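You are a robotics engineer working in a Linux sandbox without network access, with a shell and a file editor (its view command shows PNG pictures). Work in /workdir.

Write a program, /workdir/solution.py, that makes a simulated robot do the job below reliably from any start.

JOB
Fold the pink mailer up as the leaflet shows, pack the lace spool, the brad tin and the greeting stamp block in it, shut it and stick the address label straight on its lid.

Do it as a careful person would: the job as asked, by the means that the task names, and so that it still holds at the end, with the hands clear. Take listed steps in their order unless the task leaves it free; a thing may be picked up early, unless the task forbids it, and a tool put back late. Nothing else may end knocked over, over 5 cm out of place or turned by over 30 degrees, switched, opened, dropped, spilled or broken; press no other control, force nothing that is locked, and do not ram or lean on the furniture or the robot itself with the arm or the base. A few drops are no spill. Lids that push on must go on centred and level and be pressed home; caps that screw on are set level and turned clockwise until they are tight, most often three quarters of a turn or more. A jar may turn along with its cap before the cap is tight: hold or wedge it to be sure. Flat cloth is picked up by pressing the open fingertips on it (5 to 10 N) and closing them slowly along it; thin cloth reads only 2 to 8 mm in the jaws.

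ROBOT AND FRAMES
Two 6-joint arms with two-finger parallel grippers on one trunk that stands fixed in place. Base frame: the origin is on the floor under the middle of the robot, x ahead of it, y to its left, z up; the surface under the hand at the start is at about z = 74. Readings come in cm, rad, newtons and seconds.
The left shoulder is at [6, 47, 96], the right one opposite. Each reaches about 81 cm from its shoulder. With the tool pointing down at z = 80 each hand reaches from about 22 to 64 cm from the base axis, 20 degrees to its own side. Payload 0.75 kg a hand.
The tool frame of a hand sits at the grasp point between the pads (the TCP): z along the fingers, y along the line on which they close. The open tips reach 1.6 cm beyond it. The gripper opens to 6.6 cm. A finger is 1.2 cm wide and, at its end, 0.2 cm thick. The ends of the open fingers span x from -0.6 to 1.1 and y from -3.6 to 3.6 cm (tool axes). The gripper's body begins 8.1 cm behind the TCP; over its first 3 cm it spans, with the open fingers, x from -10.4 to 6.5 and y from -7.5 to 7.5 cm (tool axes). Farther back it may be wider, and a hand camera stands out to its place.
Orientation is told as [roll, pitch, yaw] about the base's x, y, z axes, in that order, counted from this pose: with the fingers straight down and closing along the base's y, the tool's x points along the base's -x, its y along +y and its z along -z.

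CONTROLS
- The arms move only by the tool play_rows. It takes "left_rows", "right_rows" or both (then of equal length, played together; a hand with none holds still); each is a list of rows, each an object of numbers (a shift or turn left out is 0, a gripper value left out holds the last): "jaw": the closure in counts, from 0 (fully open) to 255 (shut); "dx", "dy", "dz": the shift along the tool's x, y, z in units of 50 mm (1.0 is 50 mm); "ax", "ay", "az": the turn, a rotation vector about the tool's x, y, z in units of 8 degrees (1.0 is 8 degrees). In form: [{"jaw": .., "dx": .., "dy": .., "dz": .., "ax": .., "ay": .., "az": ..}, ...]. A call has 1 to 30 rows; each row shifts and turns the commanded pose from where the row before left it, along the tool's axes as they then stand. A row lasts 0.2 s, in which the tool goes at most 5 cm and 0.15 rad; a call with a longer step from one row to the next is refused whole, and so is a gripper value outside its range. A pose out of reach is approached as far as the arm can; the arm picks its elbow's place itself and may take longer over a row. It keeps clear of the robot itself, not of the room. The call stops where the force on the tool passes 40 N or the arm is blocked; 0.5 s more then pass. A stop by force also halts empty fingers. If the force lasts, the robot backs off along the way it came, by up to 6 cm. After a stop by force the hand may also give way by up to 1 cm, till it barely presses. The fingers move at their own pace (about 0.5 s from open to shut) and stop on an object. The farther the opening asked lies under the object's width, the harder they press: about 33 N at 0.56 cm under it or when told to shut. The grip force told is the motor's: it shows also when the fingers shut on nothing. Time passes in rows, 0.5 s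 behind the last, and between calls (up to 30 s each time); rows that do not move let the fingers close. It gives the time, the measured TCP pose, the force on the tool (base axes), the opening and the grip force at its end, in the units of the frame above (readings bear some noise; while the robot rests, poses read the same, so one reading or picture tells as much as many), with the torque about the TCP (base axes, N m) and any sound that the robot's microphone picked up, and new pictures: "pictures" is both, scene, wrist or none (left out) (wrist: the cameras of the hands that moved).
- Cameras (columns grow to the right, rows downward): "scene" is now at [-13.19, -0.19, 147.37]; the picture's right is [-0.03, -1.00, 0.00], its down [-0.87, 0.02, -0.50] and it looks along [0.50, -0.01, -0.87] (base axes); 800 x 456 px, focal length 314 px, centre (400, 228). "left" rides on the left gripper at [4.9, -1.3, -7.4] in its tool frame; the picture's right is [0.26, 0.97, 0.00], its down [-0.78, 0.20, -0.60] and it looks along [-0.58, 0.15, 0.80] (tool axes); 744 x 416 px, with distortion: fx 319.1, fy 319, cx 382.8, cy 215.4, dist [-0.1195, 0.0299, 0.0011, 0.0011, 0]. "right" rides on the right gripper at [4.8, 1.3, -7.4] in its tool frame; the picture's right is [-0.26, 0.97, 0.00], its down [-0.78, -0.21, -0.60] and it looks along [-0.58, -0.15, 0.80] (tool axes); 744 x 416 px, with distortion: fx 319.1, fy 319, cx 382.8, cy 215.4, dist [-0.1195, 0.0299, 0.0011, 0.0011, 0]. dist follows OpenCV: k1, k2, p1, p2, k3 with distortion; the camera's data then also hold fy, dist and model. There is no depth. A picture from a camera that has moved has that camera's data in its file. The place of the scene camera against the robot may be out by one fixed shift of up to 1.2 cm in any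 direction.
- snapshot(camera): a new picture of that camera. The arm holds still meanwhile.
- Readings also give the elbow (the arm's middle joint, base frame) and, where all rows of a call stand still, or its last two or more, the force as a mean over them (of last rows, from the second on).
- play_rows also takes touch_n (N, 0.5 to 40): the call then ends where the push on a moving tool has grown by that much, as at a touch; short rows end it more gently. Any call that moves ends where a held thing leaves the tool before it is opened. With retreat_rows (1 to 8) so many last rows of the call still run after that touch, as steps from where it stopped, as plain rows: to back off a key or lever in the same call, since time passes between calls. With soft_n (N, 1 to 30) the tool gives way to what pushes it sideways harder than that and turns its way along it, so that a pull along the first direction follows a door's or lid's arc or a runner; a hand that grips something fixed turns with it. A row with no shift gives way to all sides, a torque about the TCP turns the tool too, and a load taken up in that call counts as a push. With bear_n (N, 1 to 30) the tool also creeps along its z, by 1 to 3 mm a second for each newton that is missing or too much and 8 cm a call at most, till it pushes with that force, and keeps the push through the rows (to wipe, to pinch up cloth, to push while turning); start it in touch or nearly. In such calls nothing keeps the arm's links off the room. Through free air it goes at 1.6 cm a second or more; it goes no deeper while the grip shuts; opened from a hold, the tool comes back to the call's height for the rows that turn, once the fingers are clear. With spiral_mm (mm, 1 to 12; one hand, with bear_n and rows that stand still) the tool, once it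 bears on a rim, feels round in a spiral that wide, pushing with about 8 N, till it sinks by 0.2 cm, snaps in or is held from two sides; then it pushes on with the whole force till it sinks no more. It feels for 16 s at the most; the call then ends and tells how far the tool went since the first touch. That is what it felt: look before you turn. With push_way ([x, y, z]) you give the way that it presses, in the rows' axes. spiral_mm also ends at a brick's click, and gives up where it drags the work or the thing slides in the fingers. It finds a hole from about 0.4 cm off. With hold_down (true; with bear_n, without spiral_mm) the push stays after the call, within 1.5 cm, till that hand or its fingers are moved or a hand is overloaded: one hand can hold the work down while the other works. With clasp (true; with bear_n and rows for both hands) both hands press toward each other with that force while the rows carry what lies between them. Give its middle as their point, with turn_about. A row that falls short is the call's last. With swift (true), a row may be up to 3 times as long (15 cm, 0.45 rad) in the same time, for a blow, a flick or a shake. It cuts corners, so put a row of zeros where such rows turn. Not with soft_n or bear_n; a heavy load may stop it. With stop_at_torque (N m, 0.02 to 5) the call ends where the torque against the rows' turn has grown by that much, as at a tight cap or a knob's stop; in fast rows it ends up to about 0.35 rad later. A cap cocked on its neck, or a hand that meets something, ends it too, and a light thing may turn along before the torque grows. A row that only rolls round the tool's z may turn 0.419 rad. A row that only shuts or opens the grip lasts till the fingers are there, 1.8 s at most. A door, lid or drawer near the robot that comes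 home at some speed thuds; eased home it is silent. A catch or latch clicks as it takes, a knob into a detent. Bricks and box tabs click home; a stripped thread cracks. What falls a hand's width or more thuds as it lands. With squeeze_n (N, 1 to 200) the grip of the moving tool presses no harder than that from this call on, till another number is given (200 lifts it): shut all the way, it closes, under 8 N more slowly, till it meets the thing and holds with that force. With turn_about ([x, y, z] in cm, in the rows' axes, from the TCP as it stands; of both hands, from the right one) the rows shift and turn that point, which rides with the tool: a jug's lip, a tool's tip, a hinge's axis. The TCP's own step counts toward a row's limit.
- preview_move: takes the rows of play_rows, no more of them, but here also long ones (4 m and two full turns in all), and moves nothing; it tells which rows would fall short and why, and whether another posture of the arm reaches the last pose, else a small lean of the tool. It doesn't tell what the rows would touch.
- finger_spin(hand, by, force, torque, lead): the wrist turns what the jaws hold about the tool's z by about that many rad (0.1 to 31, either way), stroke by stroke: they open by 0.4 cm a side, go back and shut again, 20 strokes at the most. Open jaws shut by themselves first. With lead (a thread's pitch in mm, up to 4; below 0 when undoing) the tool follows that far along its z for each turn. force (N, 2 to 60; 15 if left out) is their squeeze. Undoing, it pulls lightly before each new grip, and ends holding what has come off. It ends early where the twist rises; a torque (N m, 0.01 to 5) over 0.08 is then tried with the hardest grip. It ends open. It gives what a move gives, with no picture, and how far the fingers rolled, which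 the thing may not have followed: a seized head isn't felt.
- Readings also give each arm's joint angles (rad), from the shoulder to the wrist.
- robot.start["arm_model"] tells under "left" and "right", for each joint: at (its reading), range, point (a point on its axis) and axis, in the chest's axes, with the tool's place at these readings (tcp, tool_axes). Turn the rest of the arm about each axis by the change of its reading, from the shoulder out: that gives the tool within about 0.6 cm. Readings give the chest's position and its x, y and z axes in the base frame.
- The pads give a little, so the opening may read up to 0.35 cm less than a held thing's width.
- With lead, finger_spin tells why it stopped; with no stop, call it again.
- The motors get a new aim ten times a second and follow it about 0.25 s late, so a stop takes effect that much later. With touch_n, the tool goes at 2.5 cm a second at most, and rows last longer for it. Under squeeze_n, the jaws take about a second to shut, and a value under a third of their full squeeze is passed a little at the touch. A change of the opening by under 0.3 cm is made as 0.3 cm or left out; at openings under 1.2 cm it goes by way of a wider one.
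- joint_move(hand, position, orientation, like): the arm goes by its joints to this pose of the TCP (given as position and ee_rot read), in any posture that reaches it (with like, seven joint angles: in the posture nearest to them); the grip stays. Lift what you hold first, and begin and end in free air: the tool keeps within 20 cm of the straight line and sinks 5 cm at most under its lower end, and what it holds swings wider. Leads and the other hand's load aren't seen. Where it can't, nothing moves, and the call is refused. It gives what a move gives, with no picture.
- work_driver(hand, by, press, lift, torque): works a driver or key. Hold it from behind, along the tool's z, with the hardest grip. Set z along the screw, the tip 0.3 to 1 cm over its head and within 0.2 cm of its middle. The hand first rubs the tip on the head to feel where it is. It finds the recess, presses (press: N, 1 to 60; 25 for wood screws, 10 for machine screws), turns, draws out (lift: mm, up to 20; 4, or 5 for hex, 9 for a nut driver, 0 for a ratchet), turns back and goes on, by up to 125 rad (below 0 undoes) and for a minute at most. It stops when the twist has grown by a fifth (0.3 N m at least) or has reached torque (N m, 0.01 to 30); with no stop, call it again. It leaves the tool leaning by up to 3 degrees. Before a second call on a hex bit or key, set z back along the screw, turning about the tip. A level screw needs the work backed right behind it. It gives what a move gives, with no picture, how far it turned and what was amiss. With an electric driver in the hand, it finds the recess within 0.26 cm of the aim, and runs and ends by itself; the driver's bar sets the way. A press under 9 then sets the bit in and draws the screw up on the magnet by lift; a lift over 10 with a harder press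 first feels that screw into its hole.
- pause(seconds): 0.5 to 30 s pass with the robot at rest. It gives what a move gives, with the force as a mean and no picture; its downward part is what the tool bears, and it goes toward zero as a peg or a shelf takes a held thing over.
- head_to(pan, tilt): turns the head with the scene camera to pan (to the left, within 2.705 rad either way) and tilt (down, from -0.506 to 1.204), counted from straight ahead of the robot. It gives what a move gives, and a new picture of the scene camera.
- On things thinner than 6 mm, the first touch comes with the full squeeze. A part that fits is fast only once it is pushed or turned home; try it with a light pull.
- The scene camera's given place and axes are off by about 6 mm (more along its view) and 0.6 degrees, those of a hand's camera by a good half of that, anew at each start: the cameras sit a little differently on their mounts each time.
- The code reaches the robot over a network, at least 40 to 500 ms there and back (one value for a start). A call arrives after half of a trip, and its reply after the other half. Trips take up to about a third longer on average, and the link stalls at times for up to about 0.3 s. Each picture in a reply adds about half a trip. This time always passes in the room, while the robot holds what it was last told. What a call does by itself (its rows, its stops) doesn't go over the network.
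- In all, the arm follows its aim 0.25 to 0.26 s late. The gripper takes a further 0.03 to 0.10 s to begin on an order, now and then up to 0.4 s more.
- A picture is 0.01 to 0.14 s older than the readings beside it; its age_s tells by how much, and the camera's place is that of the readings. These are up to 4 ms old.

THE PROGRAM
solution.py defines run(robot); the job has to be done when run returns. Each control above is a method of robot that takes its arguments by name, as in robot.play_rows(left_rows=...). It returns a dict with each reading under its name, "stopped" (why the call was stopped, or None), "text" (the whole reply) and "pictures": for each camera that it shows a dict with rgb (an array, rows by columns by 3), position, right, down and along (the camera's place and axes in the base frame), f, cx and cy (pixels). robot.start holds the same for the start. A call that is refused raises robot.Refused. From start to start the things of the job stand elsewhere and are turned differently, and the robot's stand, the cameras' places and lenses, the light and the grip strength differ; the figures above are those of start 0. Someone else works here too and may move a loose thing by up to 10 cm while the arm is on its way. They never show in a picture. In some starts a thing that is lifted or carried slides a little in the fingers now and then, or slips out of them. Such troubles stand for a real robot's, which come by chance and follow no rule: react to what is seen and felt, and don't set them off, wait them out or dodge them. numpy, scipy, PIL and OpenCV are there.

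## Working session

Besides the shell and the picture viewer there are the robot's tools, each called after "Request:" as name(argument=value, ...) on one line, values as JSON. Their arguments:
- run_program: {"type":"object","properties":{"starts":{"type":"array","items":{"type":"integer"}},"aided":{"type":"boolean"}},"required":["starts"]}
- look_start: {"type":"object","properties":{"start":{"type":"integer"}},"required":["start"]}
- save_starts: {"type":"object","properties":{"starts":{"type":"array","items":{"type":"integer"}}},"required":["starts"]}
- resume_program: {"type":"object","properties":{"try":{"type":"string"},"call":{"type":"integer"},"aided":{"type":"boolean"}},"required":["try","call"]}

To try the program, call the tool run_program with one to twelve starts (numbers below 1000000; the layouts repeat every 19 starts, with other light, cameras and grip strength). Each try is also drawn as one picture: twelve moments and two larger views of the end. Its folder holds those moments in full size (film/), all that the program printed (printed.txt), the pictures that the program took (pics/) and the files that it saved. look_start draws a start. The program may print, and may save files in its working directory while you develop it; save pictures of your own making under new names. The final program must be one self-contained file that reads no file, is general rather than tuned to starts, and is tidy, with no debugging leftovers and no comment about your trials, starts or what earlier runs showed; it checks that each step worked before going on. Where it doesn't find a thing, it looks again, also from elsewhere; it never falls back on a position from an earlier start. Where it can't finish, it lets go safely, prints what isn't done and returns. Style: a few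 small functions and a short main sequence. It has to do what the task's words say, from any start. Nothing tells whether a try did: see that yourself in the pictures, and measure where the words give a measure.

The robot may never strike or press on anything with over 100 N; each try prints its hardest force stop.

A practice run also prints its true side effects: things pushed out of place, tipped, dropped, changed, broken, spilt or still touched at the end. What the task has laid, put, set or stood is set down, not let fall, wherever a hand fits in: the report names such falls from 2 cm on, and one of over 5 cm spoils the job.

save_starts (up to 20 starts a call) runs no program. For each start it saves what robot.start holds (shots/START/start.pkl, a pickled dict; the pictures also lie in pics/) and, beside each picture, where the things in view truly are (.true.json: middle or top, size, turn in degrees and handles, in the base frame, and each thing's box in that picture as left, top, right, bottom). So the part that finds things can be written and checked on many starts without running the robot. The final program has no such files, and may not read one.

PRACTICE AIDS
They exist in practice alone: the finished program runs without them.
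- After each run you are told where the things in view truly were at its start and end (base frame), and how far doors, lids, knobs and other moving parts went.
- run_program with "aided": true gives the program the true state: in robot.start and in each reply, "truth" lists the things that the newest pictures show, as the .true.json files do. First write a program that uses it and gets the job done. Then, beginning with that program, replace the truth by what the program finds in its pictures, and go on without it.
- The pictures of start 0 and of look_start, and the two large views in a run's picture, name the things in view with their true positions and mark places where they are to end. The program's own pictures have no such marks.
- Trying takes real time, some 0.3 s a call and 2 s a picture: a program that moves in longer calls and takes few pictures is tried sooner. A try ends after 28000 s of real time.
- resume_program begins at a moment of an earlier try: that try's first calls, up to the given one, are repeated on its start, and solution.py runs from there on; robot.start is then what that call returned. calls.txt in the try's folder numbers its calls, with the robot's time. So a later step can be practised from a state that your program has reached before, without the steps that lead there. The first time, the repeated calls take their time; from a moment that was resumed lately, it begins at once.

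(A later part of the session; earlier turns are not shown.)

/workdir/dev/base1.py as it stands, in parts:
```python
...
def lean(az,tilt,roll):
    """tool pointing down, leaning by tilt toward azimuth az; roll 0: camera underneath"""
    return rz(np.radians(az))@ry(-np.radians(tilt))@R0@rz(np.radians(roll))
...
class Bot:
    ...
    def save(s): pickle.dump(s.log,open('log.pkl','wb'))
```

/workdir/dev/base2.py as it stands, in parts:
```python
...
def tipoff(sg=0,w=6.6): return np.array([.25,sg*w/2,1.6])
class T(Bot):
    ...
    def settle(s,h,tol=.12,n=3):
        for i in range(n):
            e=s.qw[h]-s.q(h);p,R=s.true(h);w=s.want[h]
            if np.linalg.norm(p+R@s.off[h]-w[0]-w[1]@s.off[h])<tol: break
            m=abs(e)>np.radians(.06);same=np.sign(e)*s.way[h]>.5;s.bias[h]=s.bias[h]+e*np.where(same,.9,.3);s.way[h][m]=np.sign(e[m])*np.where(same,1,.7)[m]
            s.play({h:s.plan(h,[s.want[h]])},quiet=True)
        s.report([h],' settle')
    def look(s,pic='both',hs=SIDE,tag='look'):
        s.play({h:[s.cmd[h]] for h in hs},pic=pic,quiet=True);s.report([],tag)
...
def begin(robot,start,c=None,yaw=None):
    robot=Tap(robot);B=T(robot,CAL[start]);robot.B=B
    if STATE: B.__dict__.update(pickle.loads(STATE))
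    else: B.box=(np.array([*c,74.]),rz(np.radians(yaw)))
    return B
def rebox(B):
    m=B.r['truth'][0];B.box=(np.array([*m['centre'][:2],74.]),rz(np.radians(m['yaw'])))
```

```bash
cd /workdir; ls; ls dev runs; cat dev/kin.py dev/base1.py
```

```text
dev
pics
runs
shots
solution.py
start0
v
dev:
all.py
base0.py
base1.py
base2.py
cal.py
cam.py
e2.py
e3.py
e4.py
e5.py
e6.py
fit0.py
kin.py
mk.sh
sheet.py
t1.py
t2.py
t3.py
t4.py
t5.py
t6.py
t7.py
t8.py

runs:
002_start0
003_start0
003_start3
004_start3
005_start3
006_start3
007_start3
008_start3
009_start3
010_start3
011_start3
import numpy as np
from scipy.spatial.transform import Rotation as Rot
SIDE={'left':1,'right':-1}
QLO=np.array([-3.054,-1.815,0.035,-3.054,-1.8326,-3.054]);QHI=np.array([3.054,1.2217,3.1067,3.054,2.199,3.054])
def rz(a): c,s=np.cos(a),np.sin(a);return np.array([[c,-s,0],[s,c,0],[0,0,1.]])
def ry(a): c,s=np.cos(a),np.sin(a);return np.array([[c,0,s],[0,1,0],[-s,0,c]])
def rx(a): c,s=np.cos(a),np.sin(a);return np.array([[1,0,0],[0,c,-s],[0,s,c]])
def q6(q7): return np.delete(np.array(q7,float),2)
def chain(h,q):
    m=-SIDE[h];S=np.array([6,47.*SIDE[h],96])
    R1=rz(m*q[0]);R2=R1@ry(q[1]);E=S+R2@[5.95,0,30];R3=R2@ry(q[2]);W=E+R3@[0,0,30.]
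    R4=R3@rz(m*q[3]);R5=R4@ry(q[4]);R6=R5@rz(m*q[5]);P=W+R6@[0,0,19.97]
    axes=np.array([m*R1[:,2],R1[:,1],R2[:,1],m*R3[:,2],R4[:,1],m*R5[:,2]])
    return P,R6,np.array([S,S,E,W,W,W]),axes
def fk(h,q): return chain(h,q)[:2]
def ik(h,p,R,flip=False):
    m=-SIDE[h];S=np.array([6,47.*SIDE[h],96]);W=p-19.97*R[:,2]-S
    q0=m*np.arctan2(W[1],W[0]);r=np.hypot(W[0],W[1]);d=np.hypot(r,W[2]);a=np.hypot(5.95,30);b=30.
    c=(d*d-a*a-b*b)/(2*a*b)
    if abs(c)>1: return None
    e=np.arccos(c);off=np.arctan2(5.95,30)
    q1=np.arctan2(r,W[2])-np.arctan2(b*np.sin(e),a+b*np.cos(e))-off;q2=e+off
    M=(rz(m*q0)@ry(q1+q2)).T@R
    q4=np.arccos(np.clip(M[2,2],-1,1));q3=np.arctan2(M[1,2],M[0,2]);q5=np.arctan2(M[2,1],-M[2,0])
    if flip: q4=-q4;q3+=np.pi;q5+=np.pi
    w=lambda x:(x+np.pi)%(2*np.pi)-np.pi
    return np.array([q0,q1,q2,w(m*q3),q4,w(m*q5)])
def margin(q): return -9 if q is None else min((q-QLO).min(),(QHI-q).min(),q[2]-0.2)
import pickle, time
R0=np.diag([-1.,1,-1])
np.set_printoptions(precision=2,suppress=True,linewidth=170)
def rot_of(e): return Rot.from_euler('xyz',e).as_matrix()@R0
def eul_of(R): return Rot.from_matrix(R@R0).as_euler('xyz')
def unit(v): v=np.array(v,float);return v/np.linalg.norm(v)
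def frame(z,x):
    z=unit(z);x=np.array(x,float);x=unit(x-z*(x@z))
    return np.column_stack([x,np.cross(z,x),z])
def rv(R): return Rot.from_matrix(R).as_rotvec()
def ex(v): return Rot.from_rotvec(v).as_matrix()
def lean(az,tilt,roll):
    """tool pointing down, leaning by tilt toward azimuth az; roll 0: camera underneath"""
    return rz(np.radians(az))@ry(-np.radians(tilt))@R0@rz(np.radians(roll))
def row(a,b):
    d=a[1].T@(b[0]-a[0])/5;w=np.degrees(rv(a[1].T@b[1]))/8
    return {k:float(v) for k,v in zip(('dx','dy','dz','ax','ay','az'),[*d,*w])}
def line(a,b,step=3.,n=None):
    w=rv(a[1].T@b[1])
    if n is None: n=int(max(1,np.ceil(np.linalg.norm(b[0]-a[0])/step),np.ceil(np.linalg.norm(w)/0.14)))
    return [(a[0]+(b[0]-a[0])*k/n,a[1]@ex(w*k/n)) for k in range(1,n+1)]
def jline(h,qa,qb):
    for n in range(1,200):
        P=[fk(h,qa+(qb-qa)*k/n) for k in range(n+1)]
        if all(np.linalg.norm(a[0]-b[0])<4 and np.linalg.norm(rv(a[1].T@b[1]))<.14 for a,b in zip(P,P[1:])): return P[1:]
class Bot:
    def __init__(s,robot):
        s.robot=robot;s.r=robot.start;s.log=[]
        s.cmd={h:s.pose(h) for h in SIDE}
    def pose(s,h): return np.array(s.r[h+'_position']),rot_of(s.r[h+'_ee_rot'])
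    def q(s,h): return q6(s.r[h+'_joint angles'])
    def play(s,paths,jaw={},pic='none',quiet=False,**kw):
        n=max(len(p) for p in paths.values())
        for i in range(0,n,30):
            a={}
            for h,P in paths.items():
                P=(list(P)+[P[-1]]*(n-len(P)))[i:i+30]
                rows=[row(u,v) for u,v in zip([s.cmd[h]]+P,P)]
                if h in jaw: rows[0]['jaw']=jaw[h]
                a[h+'_rows']=rows;s.cmd[h]=P[-1]
            s.r=s.robot.play_rows(**a,pictures=pic if i+30>=n else 'none',**kw)
            for h in paths:
                p,R=s.pose(h)
                if not quiet: print('%.0f'%s.r['time'],h,p,'err',p-s.cmd[h][0],np.degrees(rv(R@s.cmd[h][1].T)).round(1),'F',s.r[h+'_ft_force'],s.r['stopped'] or '')
            s.log.append(dict(r=s.r,cmd=dict(s.cmd),hands=list(paths)))
            if s.r['stopped']:
                for h in paths: s.cmd[h]=s.pose(h)
                break
        return s.r
    def go(s,h,p,R=None,step=3.,jaw=None,**kw):
        R=s.cmd[h][1] if R is None else R
        return s.play({h:line(s.cmd[h],(np.array(p,float),R),step)},{} if jaw is None else {h:jaw},**kw)
    def swing(s,h,p,R,jaw=None,flip=False,**kw):
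        qa=ik(h,*s.cmd[h],flip=s.q(h)[4]<0);qb=ik(h,np.array(p,float),R,flip)
        if margin(qb)<0: print('UNREACHABLE',h,p,qb);return None
        return s.play({h:jline(h,qa,qb)},{} if jaw is None else {h:jaw},**kw)
    def save(s): pickle.dump(s.log,open('log.pkl','wb'))
```

```bash
cd /workdir; cat dev/base2.py; cat dev/mk.sh; cat dev/cal.py; cat dev/cam.py dev/fit0.py; cat dev/e6.py
```

```text
DEAD=np.radians([.08,.85,.45,.15,.3,.25])
LOG=open('out.txt','w')
def say(*a): print(*a,file=LOG,flush=True)
def grav(h,q):
    P,R,pts,ax=chain(h,q);S,E,W=pts[0],pts[2],pts[3]
    m=[((S+E)/2,.8,1),((E+W)/2,.7,2),(W+R[:,2]*8,.9,5)]
    return np.array([sum(np.cross(c-pts[j],[0,0,-9.81*k])@ax[j]/100 for c,k,l in m if l>=j) for j in range(6)])
def tipoff(sg=0,w=6.6): return np.array([.25,sg*w/2,1.6])
class T(Bot):
    """true-space control with fixed calibration"""
    def __init__(s,robot,cal,state=None):
        Bot.__init__(s,robot);s.cal=dict(zip(SIDE,np.array(cal)))
        s.want={h:s.true(h) for h in SIDE};s.way={h:np.zeros(6) for h in SIDE};s.bias={h:np.zeros(6) for h in SIDE};s.qw={h:s.q(h) for h in SIDE}
        s.off={h:tipoff() for h in SIDE};s.box=(np.zeros(3),np.eye(3));s.n=0
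    def true(s,h):
        x=s.cal[h];q=s.q(h);p,R=fk(h,q+x[:6]+x[12:18]*grav(h,q));return p+x[18:],R
    def tip(s,h):
        p,R=s.true(h);return (p+R@s.off[h]-s.box[0])@s.box[1]
    def motor(s,h,p,R):
        x=s.cal[h];q=ik(h,p-x[18:],R)
        if margin(q)<-.02: raise RuntimeError(f'unreachable {h} {p} {q}')
        return q-x[:6]-x[12:18]*grav(h,q)
    def plan(s,h,poses):
        out=[]
        for p,R in poses:
            q=s.motor(h,p,R);d=q-s.qw[h];s.qw[h]=q
            s.way[h]=np.clip(s.way[h]+d/np.radians(.1),-1,1)
            out.append(fk(h,q+s.way[h]*DEAD+s.bias[h]))
        s.want[h]=poses[-1];return out
    def W(s,h,t,R):
        R=s.box[1]@R;return s.box[0]+s.box[1]@np.array(t,float)-R@s.off[h],R
    def via(s,h,pts,step=1.):
        P=[s.want[h]]
        for t,R in pts:
            b=s.W(h,t,R);a=P[-1];o=s.off[h]
            A,Bb=(a[0]+a[1]@o,a[1]),(b[0]+b[1]@o,b[1])
            n=int(max(1,np.ceil(np.linalg.norm(A[0]-Bb[0])/step),np.ceil(np.linalg.norm(rv(a[1].T@b[1]))/min(.1,.05*step))))
            P+=[(p-R_@o,R_) for p,R_ in line(A,Bb,n=n)]
        return P[1:]
    def run(s,moves,step=1.,jaw={},pic='none',tag='',**kw):
        s.play({h:s.plan(h,s.via(h,pts,step)) for h,pts in moves.items()},jaw,pic,quiet=True,**kw);s.report(moves,tag)
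    def report(s,hs,tag=''):
        s.n+=1
        for h in hs:
            w=(s.want[h][0]+s.want[h][1]@s.off[h]-s.box[0])@s.box[1]
            say('%d %s'%(s.robot.n,tag),h[0],s.tip(h),'err',s.tip(h)-w,'F',s.r[h+'_ft_force'],s.r['stopped'] or '',[l for l in s.r['text'].split('\n') if 'sound' in l or 'click' in l] or '')
        if 'truth' in s.r:
            a=s.angles()
            if a!=getattr(s,'last',''): say('       ',a)
            s.last=a
    def angles(s):
        t=s.r['truth'];m=t[0]
        return ' '.join('%s=%.0f'%(''.join(w[0] for w in a['name'].split()[2:]),a['now']) for a in t if 'now' in a and abs(a['now'])>.5)+f"  box {m['centre']} {m['yaw']} {m['tilt']}"
    def jump(s,h,t,R,jaw=None,**kw):
        b=s.W(h,t,R);qa=ik(h,*s.want[h]);qb=ik(h,*b)
        if margin(qb)<-.02: raise RuntimeError(f'unreachable {h} {b[0]} {qb}')
        for n in range(1,200):
            P=[fk(h,qa+(qb-qa)*k/n) for k in range(n+1)]
            if all(np.linalg.norm(a[0]-c[0])<3 and np.linalg.norm(rv(a[1].T@c[1]))<.105 for a,c in zip(P,P[1:])): break
        s.play({h:s.plan(h,P[1:])},{} if jaw is None else {h:jaw},quiet=True,**kw);s.report([h],'jump')
    def settle(s,h,tol=.12,n=3):
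        for i in range(n):
            e=s.qw[h]-s.q(h);p,R=s.true(h);w=s.want[h]
            if np.linalg.norm(p+R@s.off[h]-w[0]-w[1]@s.off[h])<tol: break
            m=abs(e)>np.radians(.06);same=np.sign(e)*s.way[h]>.5;s.bias[h]=s.bias[h]+e*np.where(same,.9,.3);s.way[h][m]=np.sign(e[m])*np.where(same,1,.7)[m]
            s.play({h:s.plan(h,[s.want[h]])},quiet=True)
        s.report([h],' settle')
    def look(s,pic='both',hs=SIDE,tag='look'):
        s.play({h:[s.cmd[h]] for h in hs},pic=pic,quiet=True);s.report([],tag)
def azim(B,h,t):
    w=B.box[1].T@(B.box[0]-[6,47*SIDE[h],0])+t;return np.degrees(np.arctan2(w[1],w[0]))
class Tap:
    """counts calls and stores the controller state after each"""
    def __init__(s,robot): s._r=robot;s.start=robot.start;s.Refused=robot.Refused;s.n=N0;s.states={};s.B=None
    def keep(s):
        if s.B: s.states[s.n]=pickle.dumps({k:v for k,v in s.B.__dict__.items() if k not in('robot','r','log')});pickle.dump(s.states,open('states.pkl','wb'))
    def __getattr__(s,name):
        def f(**k):
            r=getattr(s._r,name)(**k);s.n+=1;s.keep();return r
        return f
def begin(robot,start,c=None,yaw=None):
    robot=Tap(robot);B=T(robot,CAL[start]);robot.B=B
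    if STATE: B.__dict__.update(pickle.loads(STATE))
    else: B.box=(np.array([*c,74.]),rz(np.radians(yaw)))
    return B
def rebox(B):
    m=B.r['truth'][0];B.box=(np.array([*m['centre'][:2],74.]),rz(np.radians(m['yaw'])))
cd /workdir; cat dev/kin.py dev/base1.py dev/cal.py dev/base2.py dev/$1.py > solution.py
python3 - $2 $3 >> solution.py <<'EOP'
import sys,pickle
if len(sys.argv)>2: print('N0=%s\nSTATE=%r'%(sys.argv[2],pickle.load(open(f'runs/{sys.argv[1]}/states.pkl','rb'))[int(sys.argv[2])]))
else: print('N0=0;STATE=None')
EOP
CAL={3:[[0.00515, 0.00228, -0.00296, -0.02277, 0.02506, -0.01202, -0.44805, -0.17163, 0.47073, -0.00297, -0.00292, 0.00136, 0.0, 0.00028, -0.0003, 0.00459, 0.00373, -0.0, 0.27051, -0.11332, 0.06628], [0.01694, 0.00283, 0.0008, -0.0704, 0.0036, 0.01914, -0.11447, 0.0108, -0.57901, -0.00114, -2e-05, 0.00085, -0.0, 0.00037, -0.00131, -0.01071, -0.00921, 0.0, -0.05988, 0.24077, -0.29801]],0:[[0.01112, 0.00758, -0.0134, -0.02215, -0.00796, 0.01954, 0.09337, 0.14294, 0.04867, 0.0005, 0.00619, -0.00165, 0.0, -0.00061, 0.00376, 0.00368, 0.00147, 0.0, 0.01861, 0.20852, 0.14365], [-0.01078, -0.01746, 0.0186, 0.02031, -0.00771, -0.0133, 0.02454, -0.07769, 0.13386, 0.00813, -0.0034, -0.00073, 0.0, 0.0012, -0.00061, 0.00753, 0.00135, 0.0, 0.05711, 0.08139, 0.09693]]}
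import cv2
def cam_axes(c): return np.column_stack([c['right'],c['down'],c['along']])
def project(c,P,pose=None):
    p,R=(c['position'],cam_axes(c)) if pose is None else pose
    X=(np.asarray(P,float)-p)@R;z=np.maximum(X[...,2],1e-3);x,y=X[...,0]/z,X[...,1]/z
    r2=x*x+y*y
    if 'dist' in c:
        k1,k2,p1,p2,k3=c['dist'];g=1+r2*(k1+r2*(k2+r2*k3))
        x,y=x*g+2*p1*x*y+p2*(r2+2*x*x),y*g+p1*(r2+2*y*y)+2*p2*x*y
    return np.stack([c['f']*x+c['cx'],c.get('fy',c['f'])*y+c['cy']],-1)
def rays(c,uv,pose=None):
    R=cam_axes(c) if pose is None else pose[1]
    K=np.array([[c['f'],0,c['cx']],[0,c.get('fy',c['f']),c['cy']],[0,0,1]])
    n=cv2.undistortPointsIter(np.asarray(uv,float).reshape(-1,1,2),K,np.array(c.get('dist',np.zeros(5)),float),None,None,(3,30,1e-9))[:,0]
    return np.column_stack([n,np.ones(len(n))])@R.T
from scipy.optimize import least_squares
from scipy.ndimage import map_coordinates
HALF=[(0,-10.9),(.7,-11.2),(1.,-11.9),(9,-11.9),(12.4,-11.6),(14.75,-10.4),(14.75,-5.85),None,(14.9,-5.65),(15.65,-5.65),None,(15.7,-5.3),(22.4,-5.25),None,(22.4,-1.8),(22.4,1.8),None,(22.4,5.25),(15.7,5.3),None,(14.75,5.85),(14.75,10.4),(12.4,11.6),(10,11.8),None,(10,12.7),(11.5,13.9),(13,15.8),(13.9,18),(13.9,20.9),(8.22,22.4),None,(7.75,23),(7.75,26.6),(7.2,28),(5.75,28.6),(0,28.6)]
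def outline(half,step=.4):
    P=[];N=[]
    for a,b in zip(half,half[1:]):
        if a is None or b is None: continue
        a,b=np.array(a,float),np.array(b,float);L=np.linalg.norm(b-a);n=max(1,int(L/step));d=(b-a)/L
        for k in range(n):
            p=a+(b-a)*(k+.5)/n
            for s in(1,-1): P.append([s*p[0],p[1],0]);N.append([s*d[1],-d[0],0])
    return np.array(P),np.array(N)
def pinkness(rgb):
    a=cv2.GaussianBlur(rgb.astype(np.float32),(0,0),.8);s=a.sum(2)+30
    return (a[...,0]+a[...,2]-2*a[...,1])/s, a.max(2)
def match(c,pk,val,P,N,pose,reach):
    u=project(c,P,pose);n=project(c,P+.1*N,pose)-u;n/=np.linalg.norm(n,axis=1)[:,None]+1e-9
    t=np.arange(-reach-4,reach+4.1);S=u[:,None]+n[:,None]*t[None,:,None]
    H,W=pk.shape;ins=(S[...,0]>1)&(S[...,0]<W-2)&(S[...,1]>1)&(S[...,1]<H-2)
    a=map_coordinates(pk,[S[...,1],S[...,0]],order=1);v=map_coordinates(val,[S[...,1],S[...,0]],order=1)*ins
    g=a[:,3:-5]-a[:,5:-3];ok=(v[:,:-8]>110)&(v[:,8:]>110)&(a[:,:-8]>.08)&(a[:,8:]<.05)
    gg=g*ok*np.exp(-.5*(t[4:-4]/reach)**2);k=np.clip(gg.argmax(1),1,g.shape[1]-2);i=np.arange(len(k))
    good=gg[i,k]>.012
    den=g[i,k-1]-2*g[i,k]+g[i,k+1];off=np.clip(.5*(g[i,k-1]-g[i,k+1])/np.minimum(den,-1e-6),-1,1)
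    return good,u+n*(t[4:-4][k]+off)[:,None],n
def fitcam(c,P,N):
    pk,val=pinkness(c['rgb']);p0,Rc=c['position'],cam_axes(c);x=np.zeros(6)
    pose=lambda x:(p0+x[:3],ex(x[3:])@Rc)
    for reach in (40,30,20,12,8,5,4,4):
        g,q,n=match(c,pk,val,P,N,pose(x),reach)
        f=lambda x:np.r_[((project(c,P[g],pose(x))-q[g])*n[g]).sum(1)/max(1,reach/6),x[:3]/1.,x[3:]/.05]
        o=least_squares(f,x,loss='cauchy',f_scale=1.);x=o.x
    cov=np.linalg.inv(o.jac.T@o.jac)
    return pose(x),x,g.sum(),np.median(abs(o.fun[:-6])),(P[g],q[g],n[g]),np.sqrt(np.diag(cov))
def run(robot):
    B=begin(robot,3)
    def arc(a,r,y=0.3,x=-16): return [x-r*np.cos(np.radians(a)),y,.12+r*np.sin(np.radians(a))]
    Rl=lean(0,10,-90)
    for a in(25,35,45,55,65,75):
        B.run({'left':[(arc(a,6.0+.003*a),Rl)]},.3,tag='up %d'%a,pic='wrist')
    B.run({'left':[(arc(65,8.5),Rl),(arc(45,10),Rl)]},.5,tag='off',pic='wrist')
    for i in range(3): B.robot.pause(seconds=5);B.look('none',['left'])
    B.save()
```

View /workdir/start0/pics/000_scene.png

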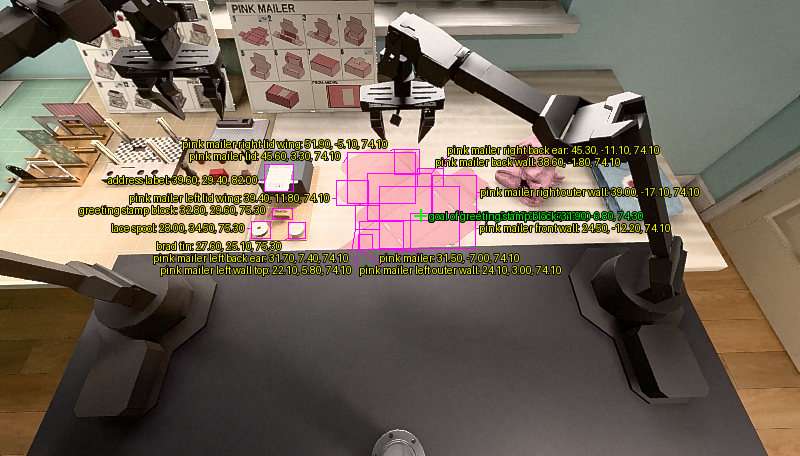

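View /workdir/runs/003_start3/pics/087_left.png

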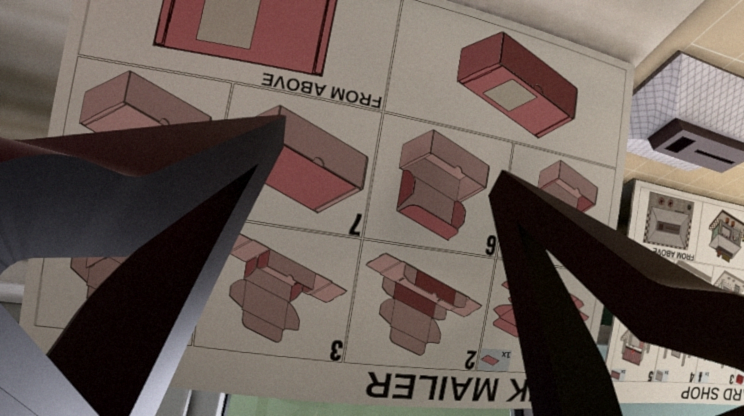

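```bash
cd /workdir; ls runs/011_start3 runs/011_start3/film; cat runs/011_start3/out.txt; cat shots/3/pics/000_scene.true.json 2>/dev/null | head -c 6000; ls shots/3 shots/3/pics
```

```text
runs/011_start3:
calls.txt
film
film.png
log.pkl
out.txt
pics
printed.txt
solution.py
states.pkl

runs/011_start3/film:
00_0s.png
01_6s.png
02_13s.png
03_13s.png
04_20s.png
05_25s.png
06_31s.png
07_40s.png
08_46s.png
09_46s.png
10_53s.png
11_53s.png
15 up 25 l [-22.03   0.65   2.86] err [-0.52  0.35  0.18] F [-0.8, 4.1, -2.8]  
        liw=6 lwt=6 low=6  box [32.1, -1.5, 74.1] -94.0 0
16 up 35 l [-21.71   0.73   3.64] err [-0.71  0.43  0.02] F [-0.6, 6.3, -2.2]  
        liw=11 lwt=11 low=5  box [32.1, -1.5, 74.1] -94.0 0
17 up 45 l [-21.09   0.79   4.54] err [-0.75  0.49  0.08] F [-1.3, 5.1, -2.0]  
        liw=15 lwt=19 low=4  box [32.2, -1.5, 74.1] -95.0 0
18 up 55 l [-19.87   0.8    5.45] err [-0.34  0.5   0.28] F [-0.3, 4.7, -0.9]  
        liw=16 lwt=37  box [32.2, -1.5, 74.1] -95.0 0
19 up 65 l [-19.02   0.72   6.01] err [-0.4   0.42  0.27] F [-4.1, 8.8, 7.3]  
        liw=16 lwt=46  box [32.2, -1.5, 74.1] -95.0 0
20 up 75 l [-17.9    0.67   6.52] err [-0.29  0.37  0.38] F [-3.9, 8.7, 9.6]  
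        liw=24 lwt=49  box [32.2, -1.5, 74.1] -95.0 0
21 off l [-22.68   0.29   7.32] err [ 0.39 -0.01  0.13] F [3.9, -3.8, -2.1]  
        liw=6 lwt=21  box [32.1, -1.5, 74.1] -94.0 0
        liw=6 lwt=21  box [32.1, -1.4, 74.1] -94.0 0
{"time_s": 0.0, "things": [{"name": "pink mailer", "centre": [31.2, -2.5, 74.1], "size": [18.6, 11.3, 0.3], "yaw": -92.0, "tilt": 0, "foot_top_z": [74.0, 74.3], "box": [448, 221, 521, 277]}, {"name": "lace spool", "centre": [29.0, 38.9, 75.3], "size": [4.2, 4.2, 1.7], "yaw": 93.0, "tilt": 0, "foot_top_z": [74.5, 76.2], "box": [353, 195, 366, 208]}, {"name": "pink mailer inside", "top": [31.6, -2.5, 74.3], "size": [14.2, 8.6], "yaw": -92.0}, {"name": "brad tin", "centre": [29.5, 29.5, 75.3], "size": [4.0, 4.0, 1.7], "yaw": -87.0, "tilt": 0, "foot_top_z": [74.5, 76.2], "box": [379, 204, 392, 217]}, {"name": "greeting stamp block", "centre": [34.2, 34.5, 75.3], "size": [4.4, 2.4, 1.7], "yaw": -87.0, "tilt": 0, "foot_top_z": [74.5, 76.2], "box": [372, 189, 387, 201]}, {"name": "address label", "centre": [41.0, 34.8, 82.0], "size": [6.0, 8.5, 0.0], "yaw": -87.0, "tilt": 0, "foot_top_z": [81.9, 82.1], "box": [373, 155, 401, 178]}, {"name": "pink mailer front wall", "centre": [22.4, -2.2, 74.1], "moves": "turns", "axis": [0.03, 1.0, 0.0], "pivot": [25.6, -2.3, 74.1], "now": 0.0, "shut_open": [90.0, 0.0], "box": [445, 250, 509, 285]}, {"name": "pink mailer left outer wall", "centre": [31.6, 10.0, 74.1], "moves": "turns", "axis": [1.0, -0.03, 0.0], "pivot": [31.5, 6.9, 74.1], "now": -0.0, "shut_open": [90.0, 0.0], "box": [428, 213, 462, 250]}, {"name": "pink mailer left front ear", "centre": [22.9, 9.3, 74.1], "handles": [[23.3, 11.2, 74.1]], "moves": "turns", "axis": [1.0, -0.03, 0.0], "pivot": [22.6, 6.8, 74.1], "now": -0.0, "shut_open": [90.0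, 0.0], "box": [428, 244, 449, 259]}, {"name": "pink mailer left wall top", "centre": [31.7, 13.5, 74.1], "moves": "turns", "axis": [1.0, -0.03, 0.0], "pivot": [31.7, 13.2, 74.1], "now": 0.0, "shut_open": [90.0, 0.0], "box": [427, 213, 443, 240]}, {"name": "pink mailer back wall", "centre": [40.0, -2.7, 74.1], "moves": "turns", "axis": [-0.03, -1.0, 0.0], "pivot": [36.9, -2.6, 74.1], "now": -0.0, "shut_open": [90.0, 0.0], "box": [463, 207, 525, 244]}, {"name": "pink mailer left back ear", "centre": [40.2, 8.8, 74.1], "handles": [[39.9, 10.7, 74.1]], "moves": "turns", "axis": [1.0, -0.03, 0.0], "pivot": [40.3, 6.3, 74.1], "now": 0.0, "shut_open": [90.0, 0.0], "box": [448, 204, 469, 220]}, {"name": "pink mailer left inner wall", "centre": [31.8, 16.9, 74.1], "handles": [[31.8, 19.3, 74.1]], "moves": "turns", "axis": [1.0, -0.03, 0.0], "pivot": [31.7, 13.8, 74.1], "now": 0.0, "shut_open": [90.0, 0.0], "box": [409, 206, 441, 239]}, {"name": "pink mailer right front ear", "centre": [22.2, -13.7, 74.1], "handles": [[22.6, -15.7, 74.1]], "moves": "turns", "axis": [-1.0, 0.03, 0.0], "pivot": [22.1, -11.2, 74.1], "now": -0.0, "shut_open": [90.0, 0.0], "box": [506, 278, 528, 294]}, {"name": "pink mailer right outer wall", "centre": [30.9, -15.0, 74.1], "moves": "turns", "axis": [-1.0, 0.03, 0.0], "pivot": [31.0, -11.8, 74.1], "now": -0.0, "shut_open": [90.0, 0.0], "box": [511, 245, 543, 288]}, {"name": "pink mailer right back ear", "centre": [39.6, -14.2, 74.1], "handles": [[39.1, -16.1, 74.1]], "moves": "turns", "axis": [-1.0, 0.03, 0.0], "pivot": [39.8, -11.7, 74.1], "now": 0.0, "shut_open": [90.0, 0.0], "box": [520, 229, 541, 251]}]}shots/3:
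pics
start.pkl

shots/3/pics:
000_left.json
000_left.png
000_left.true.json
000_right.json
000_right.png
000_right.true.json
000_scene.json
000_scene.png
000_scene.true.json
```

```bash
cd /workdir; cat dev/e5.py; cat runs/010_start3/out.txt | head -40; cat runs/011_start3/calls.txt | tail -8; cat dev/sheet.py; cat dev/all.py
```

```text
def run(robot):
    B=begin(robot,3,[31.2,-2.5],-91.7)
    Rr=lean(160,30,0)
    B.jump('right',[7.5,0,3],Rr,jaw=255);B.settle('right')
    for z in(1,.5,0.2): B.run({'right':[([7.5,0,z],Rr)]},.5,tag='press')
    Rl=lean(0,10,-90);B.off['left']=tipoff(-np.sign(Rl[2,1]))
    B.jump('left',[-23.3,0,3],Rl);B.settle('left')
    for z in(.6,.15): B.run({'left':[([-23.3,0,z],Rl)]},.5,tag='down')
    B.run({'right':[([6,0,0.2],Rr)]},.3,tag='drag');rebox(B)
    def arc(a,r,y=0): return [-9.33-r*np.cos(np.radians(a)),y,.12+r*np.sin(np.radians(a))]
    B.run({'left':[(arc(3,12.7),Rl),(arc(8,12.4),Rl)]},.2,tag='up')
    B.run({'left':[(arc(10,12.3),lean(0,25,-90))]},.5,tag='lean',pic='both')
    B.run({'left':[(arc(12,12.2),lean(0,42,-90))]},.5,tag='lean',pic='both')
    B.run({'left':[(arc(15,10.5),lean(0,42,-90))]},.5,tag='under',pic='both')
    for a in(45,70,90,110):
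        L=lambda a:lean(0,max(0,min(42,100-a*1.2)),-90)
        B.run({'left':[(arc(b,9),L(b)) for b in np.arange(a-25,a+1,5)]},1,tag='fold %d'%a,pic='wrist')
        B.run({'left':[(arc(b,9),L(b)) for b in np.arange(a,max(a-70,14),-5)]},1,tag='back',pic='wrist')
        B.robot.pause(seconds=5);B.look('none',['left'])
    B.save()
1 jump r [ 7.49 -0.13  3.12] err [-0.01 -0.13  0.12] F [3.1, 3.3, -3.7]  
          box [31.2, -2.5, 74.1] -92.0 0
3  settle r [7.43 0.05 2.99] err [-0.07  0.05 -0.01] F [-2.6, -2.0, 1.5]  
4 press r [ 7.37 -0.15  0.87] err [-0.13 -0.15 -0.13] F [-1.3, -2.4, 2.6]  
5 press r [ 7.43 -0.02  0.46] err [-0.07 -0.02 -0.04] F [-1.7, -2.5, 1.9]  
6 press r [7.38 0.06 0.41] err [-0.12  0.06  0.21] F [-4.6, -5.1, 6.1]  
          box [31.3, -2.4, 74.1] -92.0 0
7 jump l [-23.72   0.14   2.43] err [-0.42  0.14 -0.57] F [0.4, -0.5, 1.4]  
10  settle l [-22.96   0.26   3.26] err [0.34 0.26 0.26] F [-3.1, 2.3, 1.9]  
          box [31.3, -2.3, 74.1] -92.0 0
11 down l [-23.29   0.16   0.73] err [0.01 0.16 0.13] F [1.1, -0.5, 2.4]  
12 down l [-23.31   0.15   0.15] err [-0.01  0.15 -0.  ] F [-0.3, -0.4, 1.6]  
13 drag r [6.13 0.56 0.45] err [0.13 0.56 0.25] F [-1.7, -7.4, 8.8]  
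          box [31.8, -1.5, 74.1] -92.0 0
14 up l [-22.22   0.45   1.8 ] err [-0.61  0.45 -0.04] F [0.2, 4.3, -3.0]  
        liw=3 lwt=4 low=4  box [32.0, -1.5, 74.1] -94.0 0
15 lean l [-22.14   0.65   2.27] err [-0.69  0.65  0.02] F [3.9, 3.9, -2.3]  
        liw=6 lwt=6 low=3  box [32.1, -1.6, 74.1] -94.0 0
16 lean l [-21.92   0.78   2.58] err [-0.65  0.78 -0.07] F [-0.8, 5.7, 3.4]  
        liw=11 lwt=11  box [32.1, -1.6, 74.1] -94.0 0
17 under l [-19.34   0.5    3.04] err [0.13 0.5  0.21] F [-2.5, 2.5, 2.3]  
          box [32.3, -2.1, 74.1] -95.0 0
18 fold 45 l [-15.52   0.31   6.73] err [0.17 0.31 0.25] F [0.7, 0.2, -4.0]  
19 back l [-17.94   0.4    2.68] err [0.08 0.4  0.23] F [0.5, -0.5, 2.1]  
          box [32.3, -2.0, 74.1] -95.0 0
22 fold 70 l [-12.22  -0.04   8.71] err [ 0.19 -0.04  0.13] F [-3.4, 3.2, 1.1]  
23 back l [-17.95   0.39   2.75] err [0.08 0.39 0.3 ] F [1.3, -0.2, 2.9]  
26 fold 90 l [-9.29 -0.1   8.85] err [ 0.04 -0.1  -0.27] F [-2.8, 4.9, 0.2]  
27 back l [-17.25   0.04   4.29] err [0.24 0.04 0.36] F [0.5, -0.6, 1.5]  
30 fold 110 l [-7.3   1.23  8.92] err [-1.04  1.23  0.34] F [-5.0, 18.4, 7.0]  
          box [32.4, -2.1, 74.1] -95.0 0
31 back l [-15.56   0.14   6.55] err [0.13 0.14 0.07] F [0.2, -0.6, 1.8]  
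          box [32.3, -1.9, 74.1] -95.0 0
20 31.0 s play_rows
21 34.4 s play_rows
22 40.0 s pause
23 40.8 s play_rows
24 46.3 s pause
25 47.1 s play_rows
26 52.7 s pause
27 53.4 s play_rows
import sys,glob
from PIL import Image,ImageDraw
def sheet(files,out,cols=4,w=400,crop=None):
    ims=[Image.open(f).convert('RGB') for f in files]
    if crop: ims=[i.crop(crop) for i in ims]
    h=int(w*ims[0].height/ims[0].width)
    S=Image.new('RGB',(cols*w,h*((len(ims)+cols-1)//cols)))
    for k,(i,f) in enumerate(zip(ims,files)):
        i=i.resize((w,h),Image.LANCZOS);ImageDraw.Draw(i).text((3,3),f.split('/')[-1][:-4],fill=(0,255,0));S.paste(i,(k%cols*w,k//cols*h))
    S.save(out)
if __name__=='__main__':
    sheet(sys.argv[3:],'v/a.png',int(sys.argv[1]),int(sys.argv[2]))
for f in ('kin','base1','cam'): exec(open(f'/workdir/dev/{f}.py').read())
from PIL import Image
def loadpics(run):
    L=pickle.load(open(f'/workdir/runs/{run}/log.pkl','rb'));out=[]
    for e in L:
        for n,c in (e['r'].get('pictures') or {}).items(): out.append((n,c,e['r']))
    return out
```

View /workdir/runs/011_start3/film/11_53s.png

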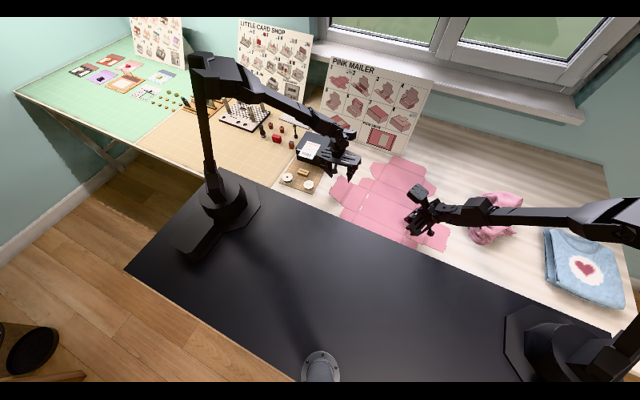

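```bash
cd /workdir; cat > dev/e7.py <<'E'
def run(robot):
    B=begin(robot,3);B.look('none',['left']);rebox(B)
    Rl=lean(0,10,-90);Y=8.0
    def arc(a,r): return [-9-r*np.cos(np.radians(a)),Y,.12+r*np.sin(np.radians(a))]
    B.run({'left':[([-15.1,Y,7],Rl),([-15.1,Y,1.5],Rl)]},1.5);B.settle('left')
    for z in(.6,.15): B.run({'left':[([-15.1,Y,z],Rl)]},.5,tag='down')
    Rr=lean(160,30,0)
    B.run({'right':[([4.6,0,0.2],Rr)]},.3,tag='drag');rebox(B)
    for a in(15,30,45): B.run({'left':[(arc(b,4.7),Rl) for b in(a-10,a-5,a)]},.3,tag='up %d'%a)
    for a in(60,75,90):
        B.run({'left':[(arc(b,4.3),Rl) for b in np.arange(a-30,a+1,5)]},.5,tag='fold %d'%a)
        B.run({'left':[(arc(b,4.8),Rl) for b in np.arange(a,19,-10)]},.7,tag='back')
    B.run({'left':[([-15,Y,3],Rl)]},jaw={'left':255});B.off['left']=tipoff()
    Rl=lean(-30,35,0)
    B.run({'left':[([-14,Y,2.5],Rl)]},2,pic='wrist')
    for a in(110,130,150,170,180):
        B.run({'left':[(arc(b,3.8),Rl) for b in np.arange(40,a-3,10)]+[(arc(a-5,3.8),Rl)]},.7,tag='fold %d'%a,pic='wrist')
        B.run({'left':[(arc(b,3.8),Rl) for b in np.arange(a-10,39,-10)]},.9,tag='back')
    B.robot.pause(seconds=20);B.look('wrist',['left'])
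    B.save()
E
sh dev/mk.sh e7 011_start3 27
```

```text
(no output)
```

Request:
resume_program(try="011_start3", call=27, aided=true)

```text
start 3: the program ran to its end; ended at 142 s after 30 calls; force stops 0; side effects: swap box is still touched; picture: runs/012_start3/film.png
truly, at the start (base frame, cm): pink mailer middle [31.2, -2.5, 74.1], turned -92.0 degrees; lace spool middle [29.0, 38.9, 75.3], turned 93.0 degrees; pink mailer inside top [31.6, -2.5, 74.3], turned -92.0 degrees; brad tin middle [29.5, 29.5, 75.3], turned -87.0 degrees; greeting stamp block middle [34.2, 34.5, 75.3], turned -87.0 degrees; address label middle [41.0, 34.8, 82.0], turned -87.0 degrees; pink mailer front wall middle [22.4, -2.2, 74.1], turned to 0.0 degrees (shut 90.0, open 0.0); pink mailer left outer wall middle [31.6, 10.0, 74.1], turned to -0.0 degrees (shut 90.0, open 0.0); pink mailer left front ear middle [22.9, 9.3, 74.1], turned to -0.0 degrees (shut 90.0, open 0.0); pink mailer left wall top middle [31.7, 13.5, 74.1], turned to 0.0 degrees (shut 90.0, open 0.0); pink mailer back wall middle [40.0, -2.7, 74.1], turned to -0.0 degrees (shut 90.0, open 0.0); pink mailer left back ear middle [40.2, 8.8, 74.1], turned to 0.0 degrees (shut 90.0, open 0.0); pink mailer left inner wall middle [31.8, 16.9, 74.1], turned to 0.0 degrees (shut 90.0, open 0.0); pink mailer right front ear middle [22.2, -13.7, 74.1], turned to -0.0 degrees (shut 90.0, open 0.0); pink mailer right outer wall middle [30.9, -15.0, 74.1], turned to -0.0 degrees (shut 90.0, open 0.0); pink mailer right back ear middle [39.6, -14.2, 74.1], turned to 0.0 degrees (shut 90.0, open 0.0)
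truly, at the end (base frame, cm): pink mailer middle [32.7, -0.2, 74.1], turned -98.0 degrees; lace spool middle [29.0, 38.9, 75.3], turned 93.0 degrees; pink mailer inside top [33.1, -0.2, 74.3], turned -98.0 degrees; brad tin middle [29.5, 29.5, 75.3], turned -87.0 degrees; greeting stamp block middle [34.2, 34.5, 75.3], turned -87.0 degrees; address label middle [41.0, 34.8, 82.0], turned -87.0 degrees; pink mailer left back ear middle [42.8, 10.1, 74.2], turned to 0.0 degrees (shut 90.0, open 0.0); pink mailer right outer wall middle [31.0, -12.5, 74.2], turned to 0.0 degrees (shut 90.0, open 0.0); pink mailer left outer wall middle [34.4, 12.2, 74.2], turned to 0.0 degrees (shut 90.0, open 0.0); pink mailer left wall top middle [34.8, 15.7, 74.3], turned to 21.2 degrees (shut 90.0, open 0.0); pink mailer left inner wall middle [35.2, 18.7, 75.8], turned to 6.3 degrees (shut 90.0, open 0.0); pink mailer right wall top middle [30.5, -16.0, 74.2], turned to -0.0 degrees (shut 90.0, open 0.0); pink mailer right back ear middle [39.7, -12.7, 74.2], turned to 0.0 degrees (shut 90.0, open 0.0); pink mailer right front ear middle [22.5, -10.4, 74.2], turned to 0.0 degrees (shut 90.0, open 0.0); pink mailer back wall middle [41.4, -1.3, 74.1], turned to -0.0 degrees (shut 90.0, open 0.0); pink mailer left lid wing middle [51.4, 7.9, 74.2], turned to 0.0 degrees (shut 90.0, open 0.0)
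truly, parts that move: pink mailer front wall turns from 90 (shut) to 0 (open) degrees: 0 at the start, 0 to 0 on the way, 0 at the end; pink mailer left outer wall turns from 90 (shut) to 0 (open) degrees: -0 at the start, -0 to 5.7 on the way, 0 at the end; pink mailer left front ear turns from 90 (shut) to 0 (open) degrees: -0 at the start, -0 to -0 on the way, -0 at the end; pink mailer left wall top turns from 90 (shut) to 0 (open) degrees: 0 at the start, 0 to 49.2 on the way, 21.2 at the end; pink mailer back wall turns from 90 (shut) to 0 (open) degrees: -0 at the start, -0 to -0 on the way, -0 at the end; pink mailer left back ear turns from 90 (shut) to 0 (open) degrees: 0 at the start, 0 to 9.2 on the way, 0 at the end; pink mailer left inner wall turns from 90 (shut) to 0 (open) degrees: 0 at the start, 0 to 23.6 on the way, 6.3 at the end; pink mailer right front ear turns from 90 (shut) to 0 (open) degrees: -0 at the start, -0 to -0 on the way, 0 at the end
```

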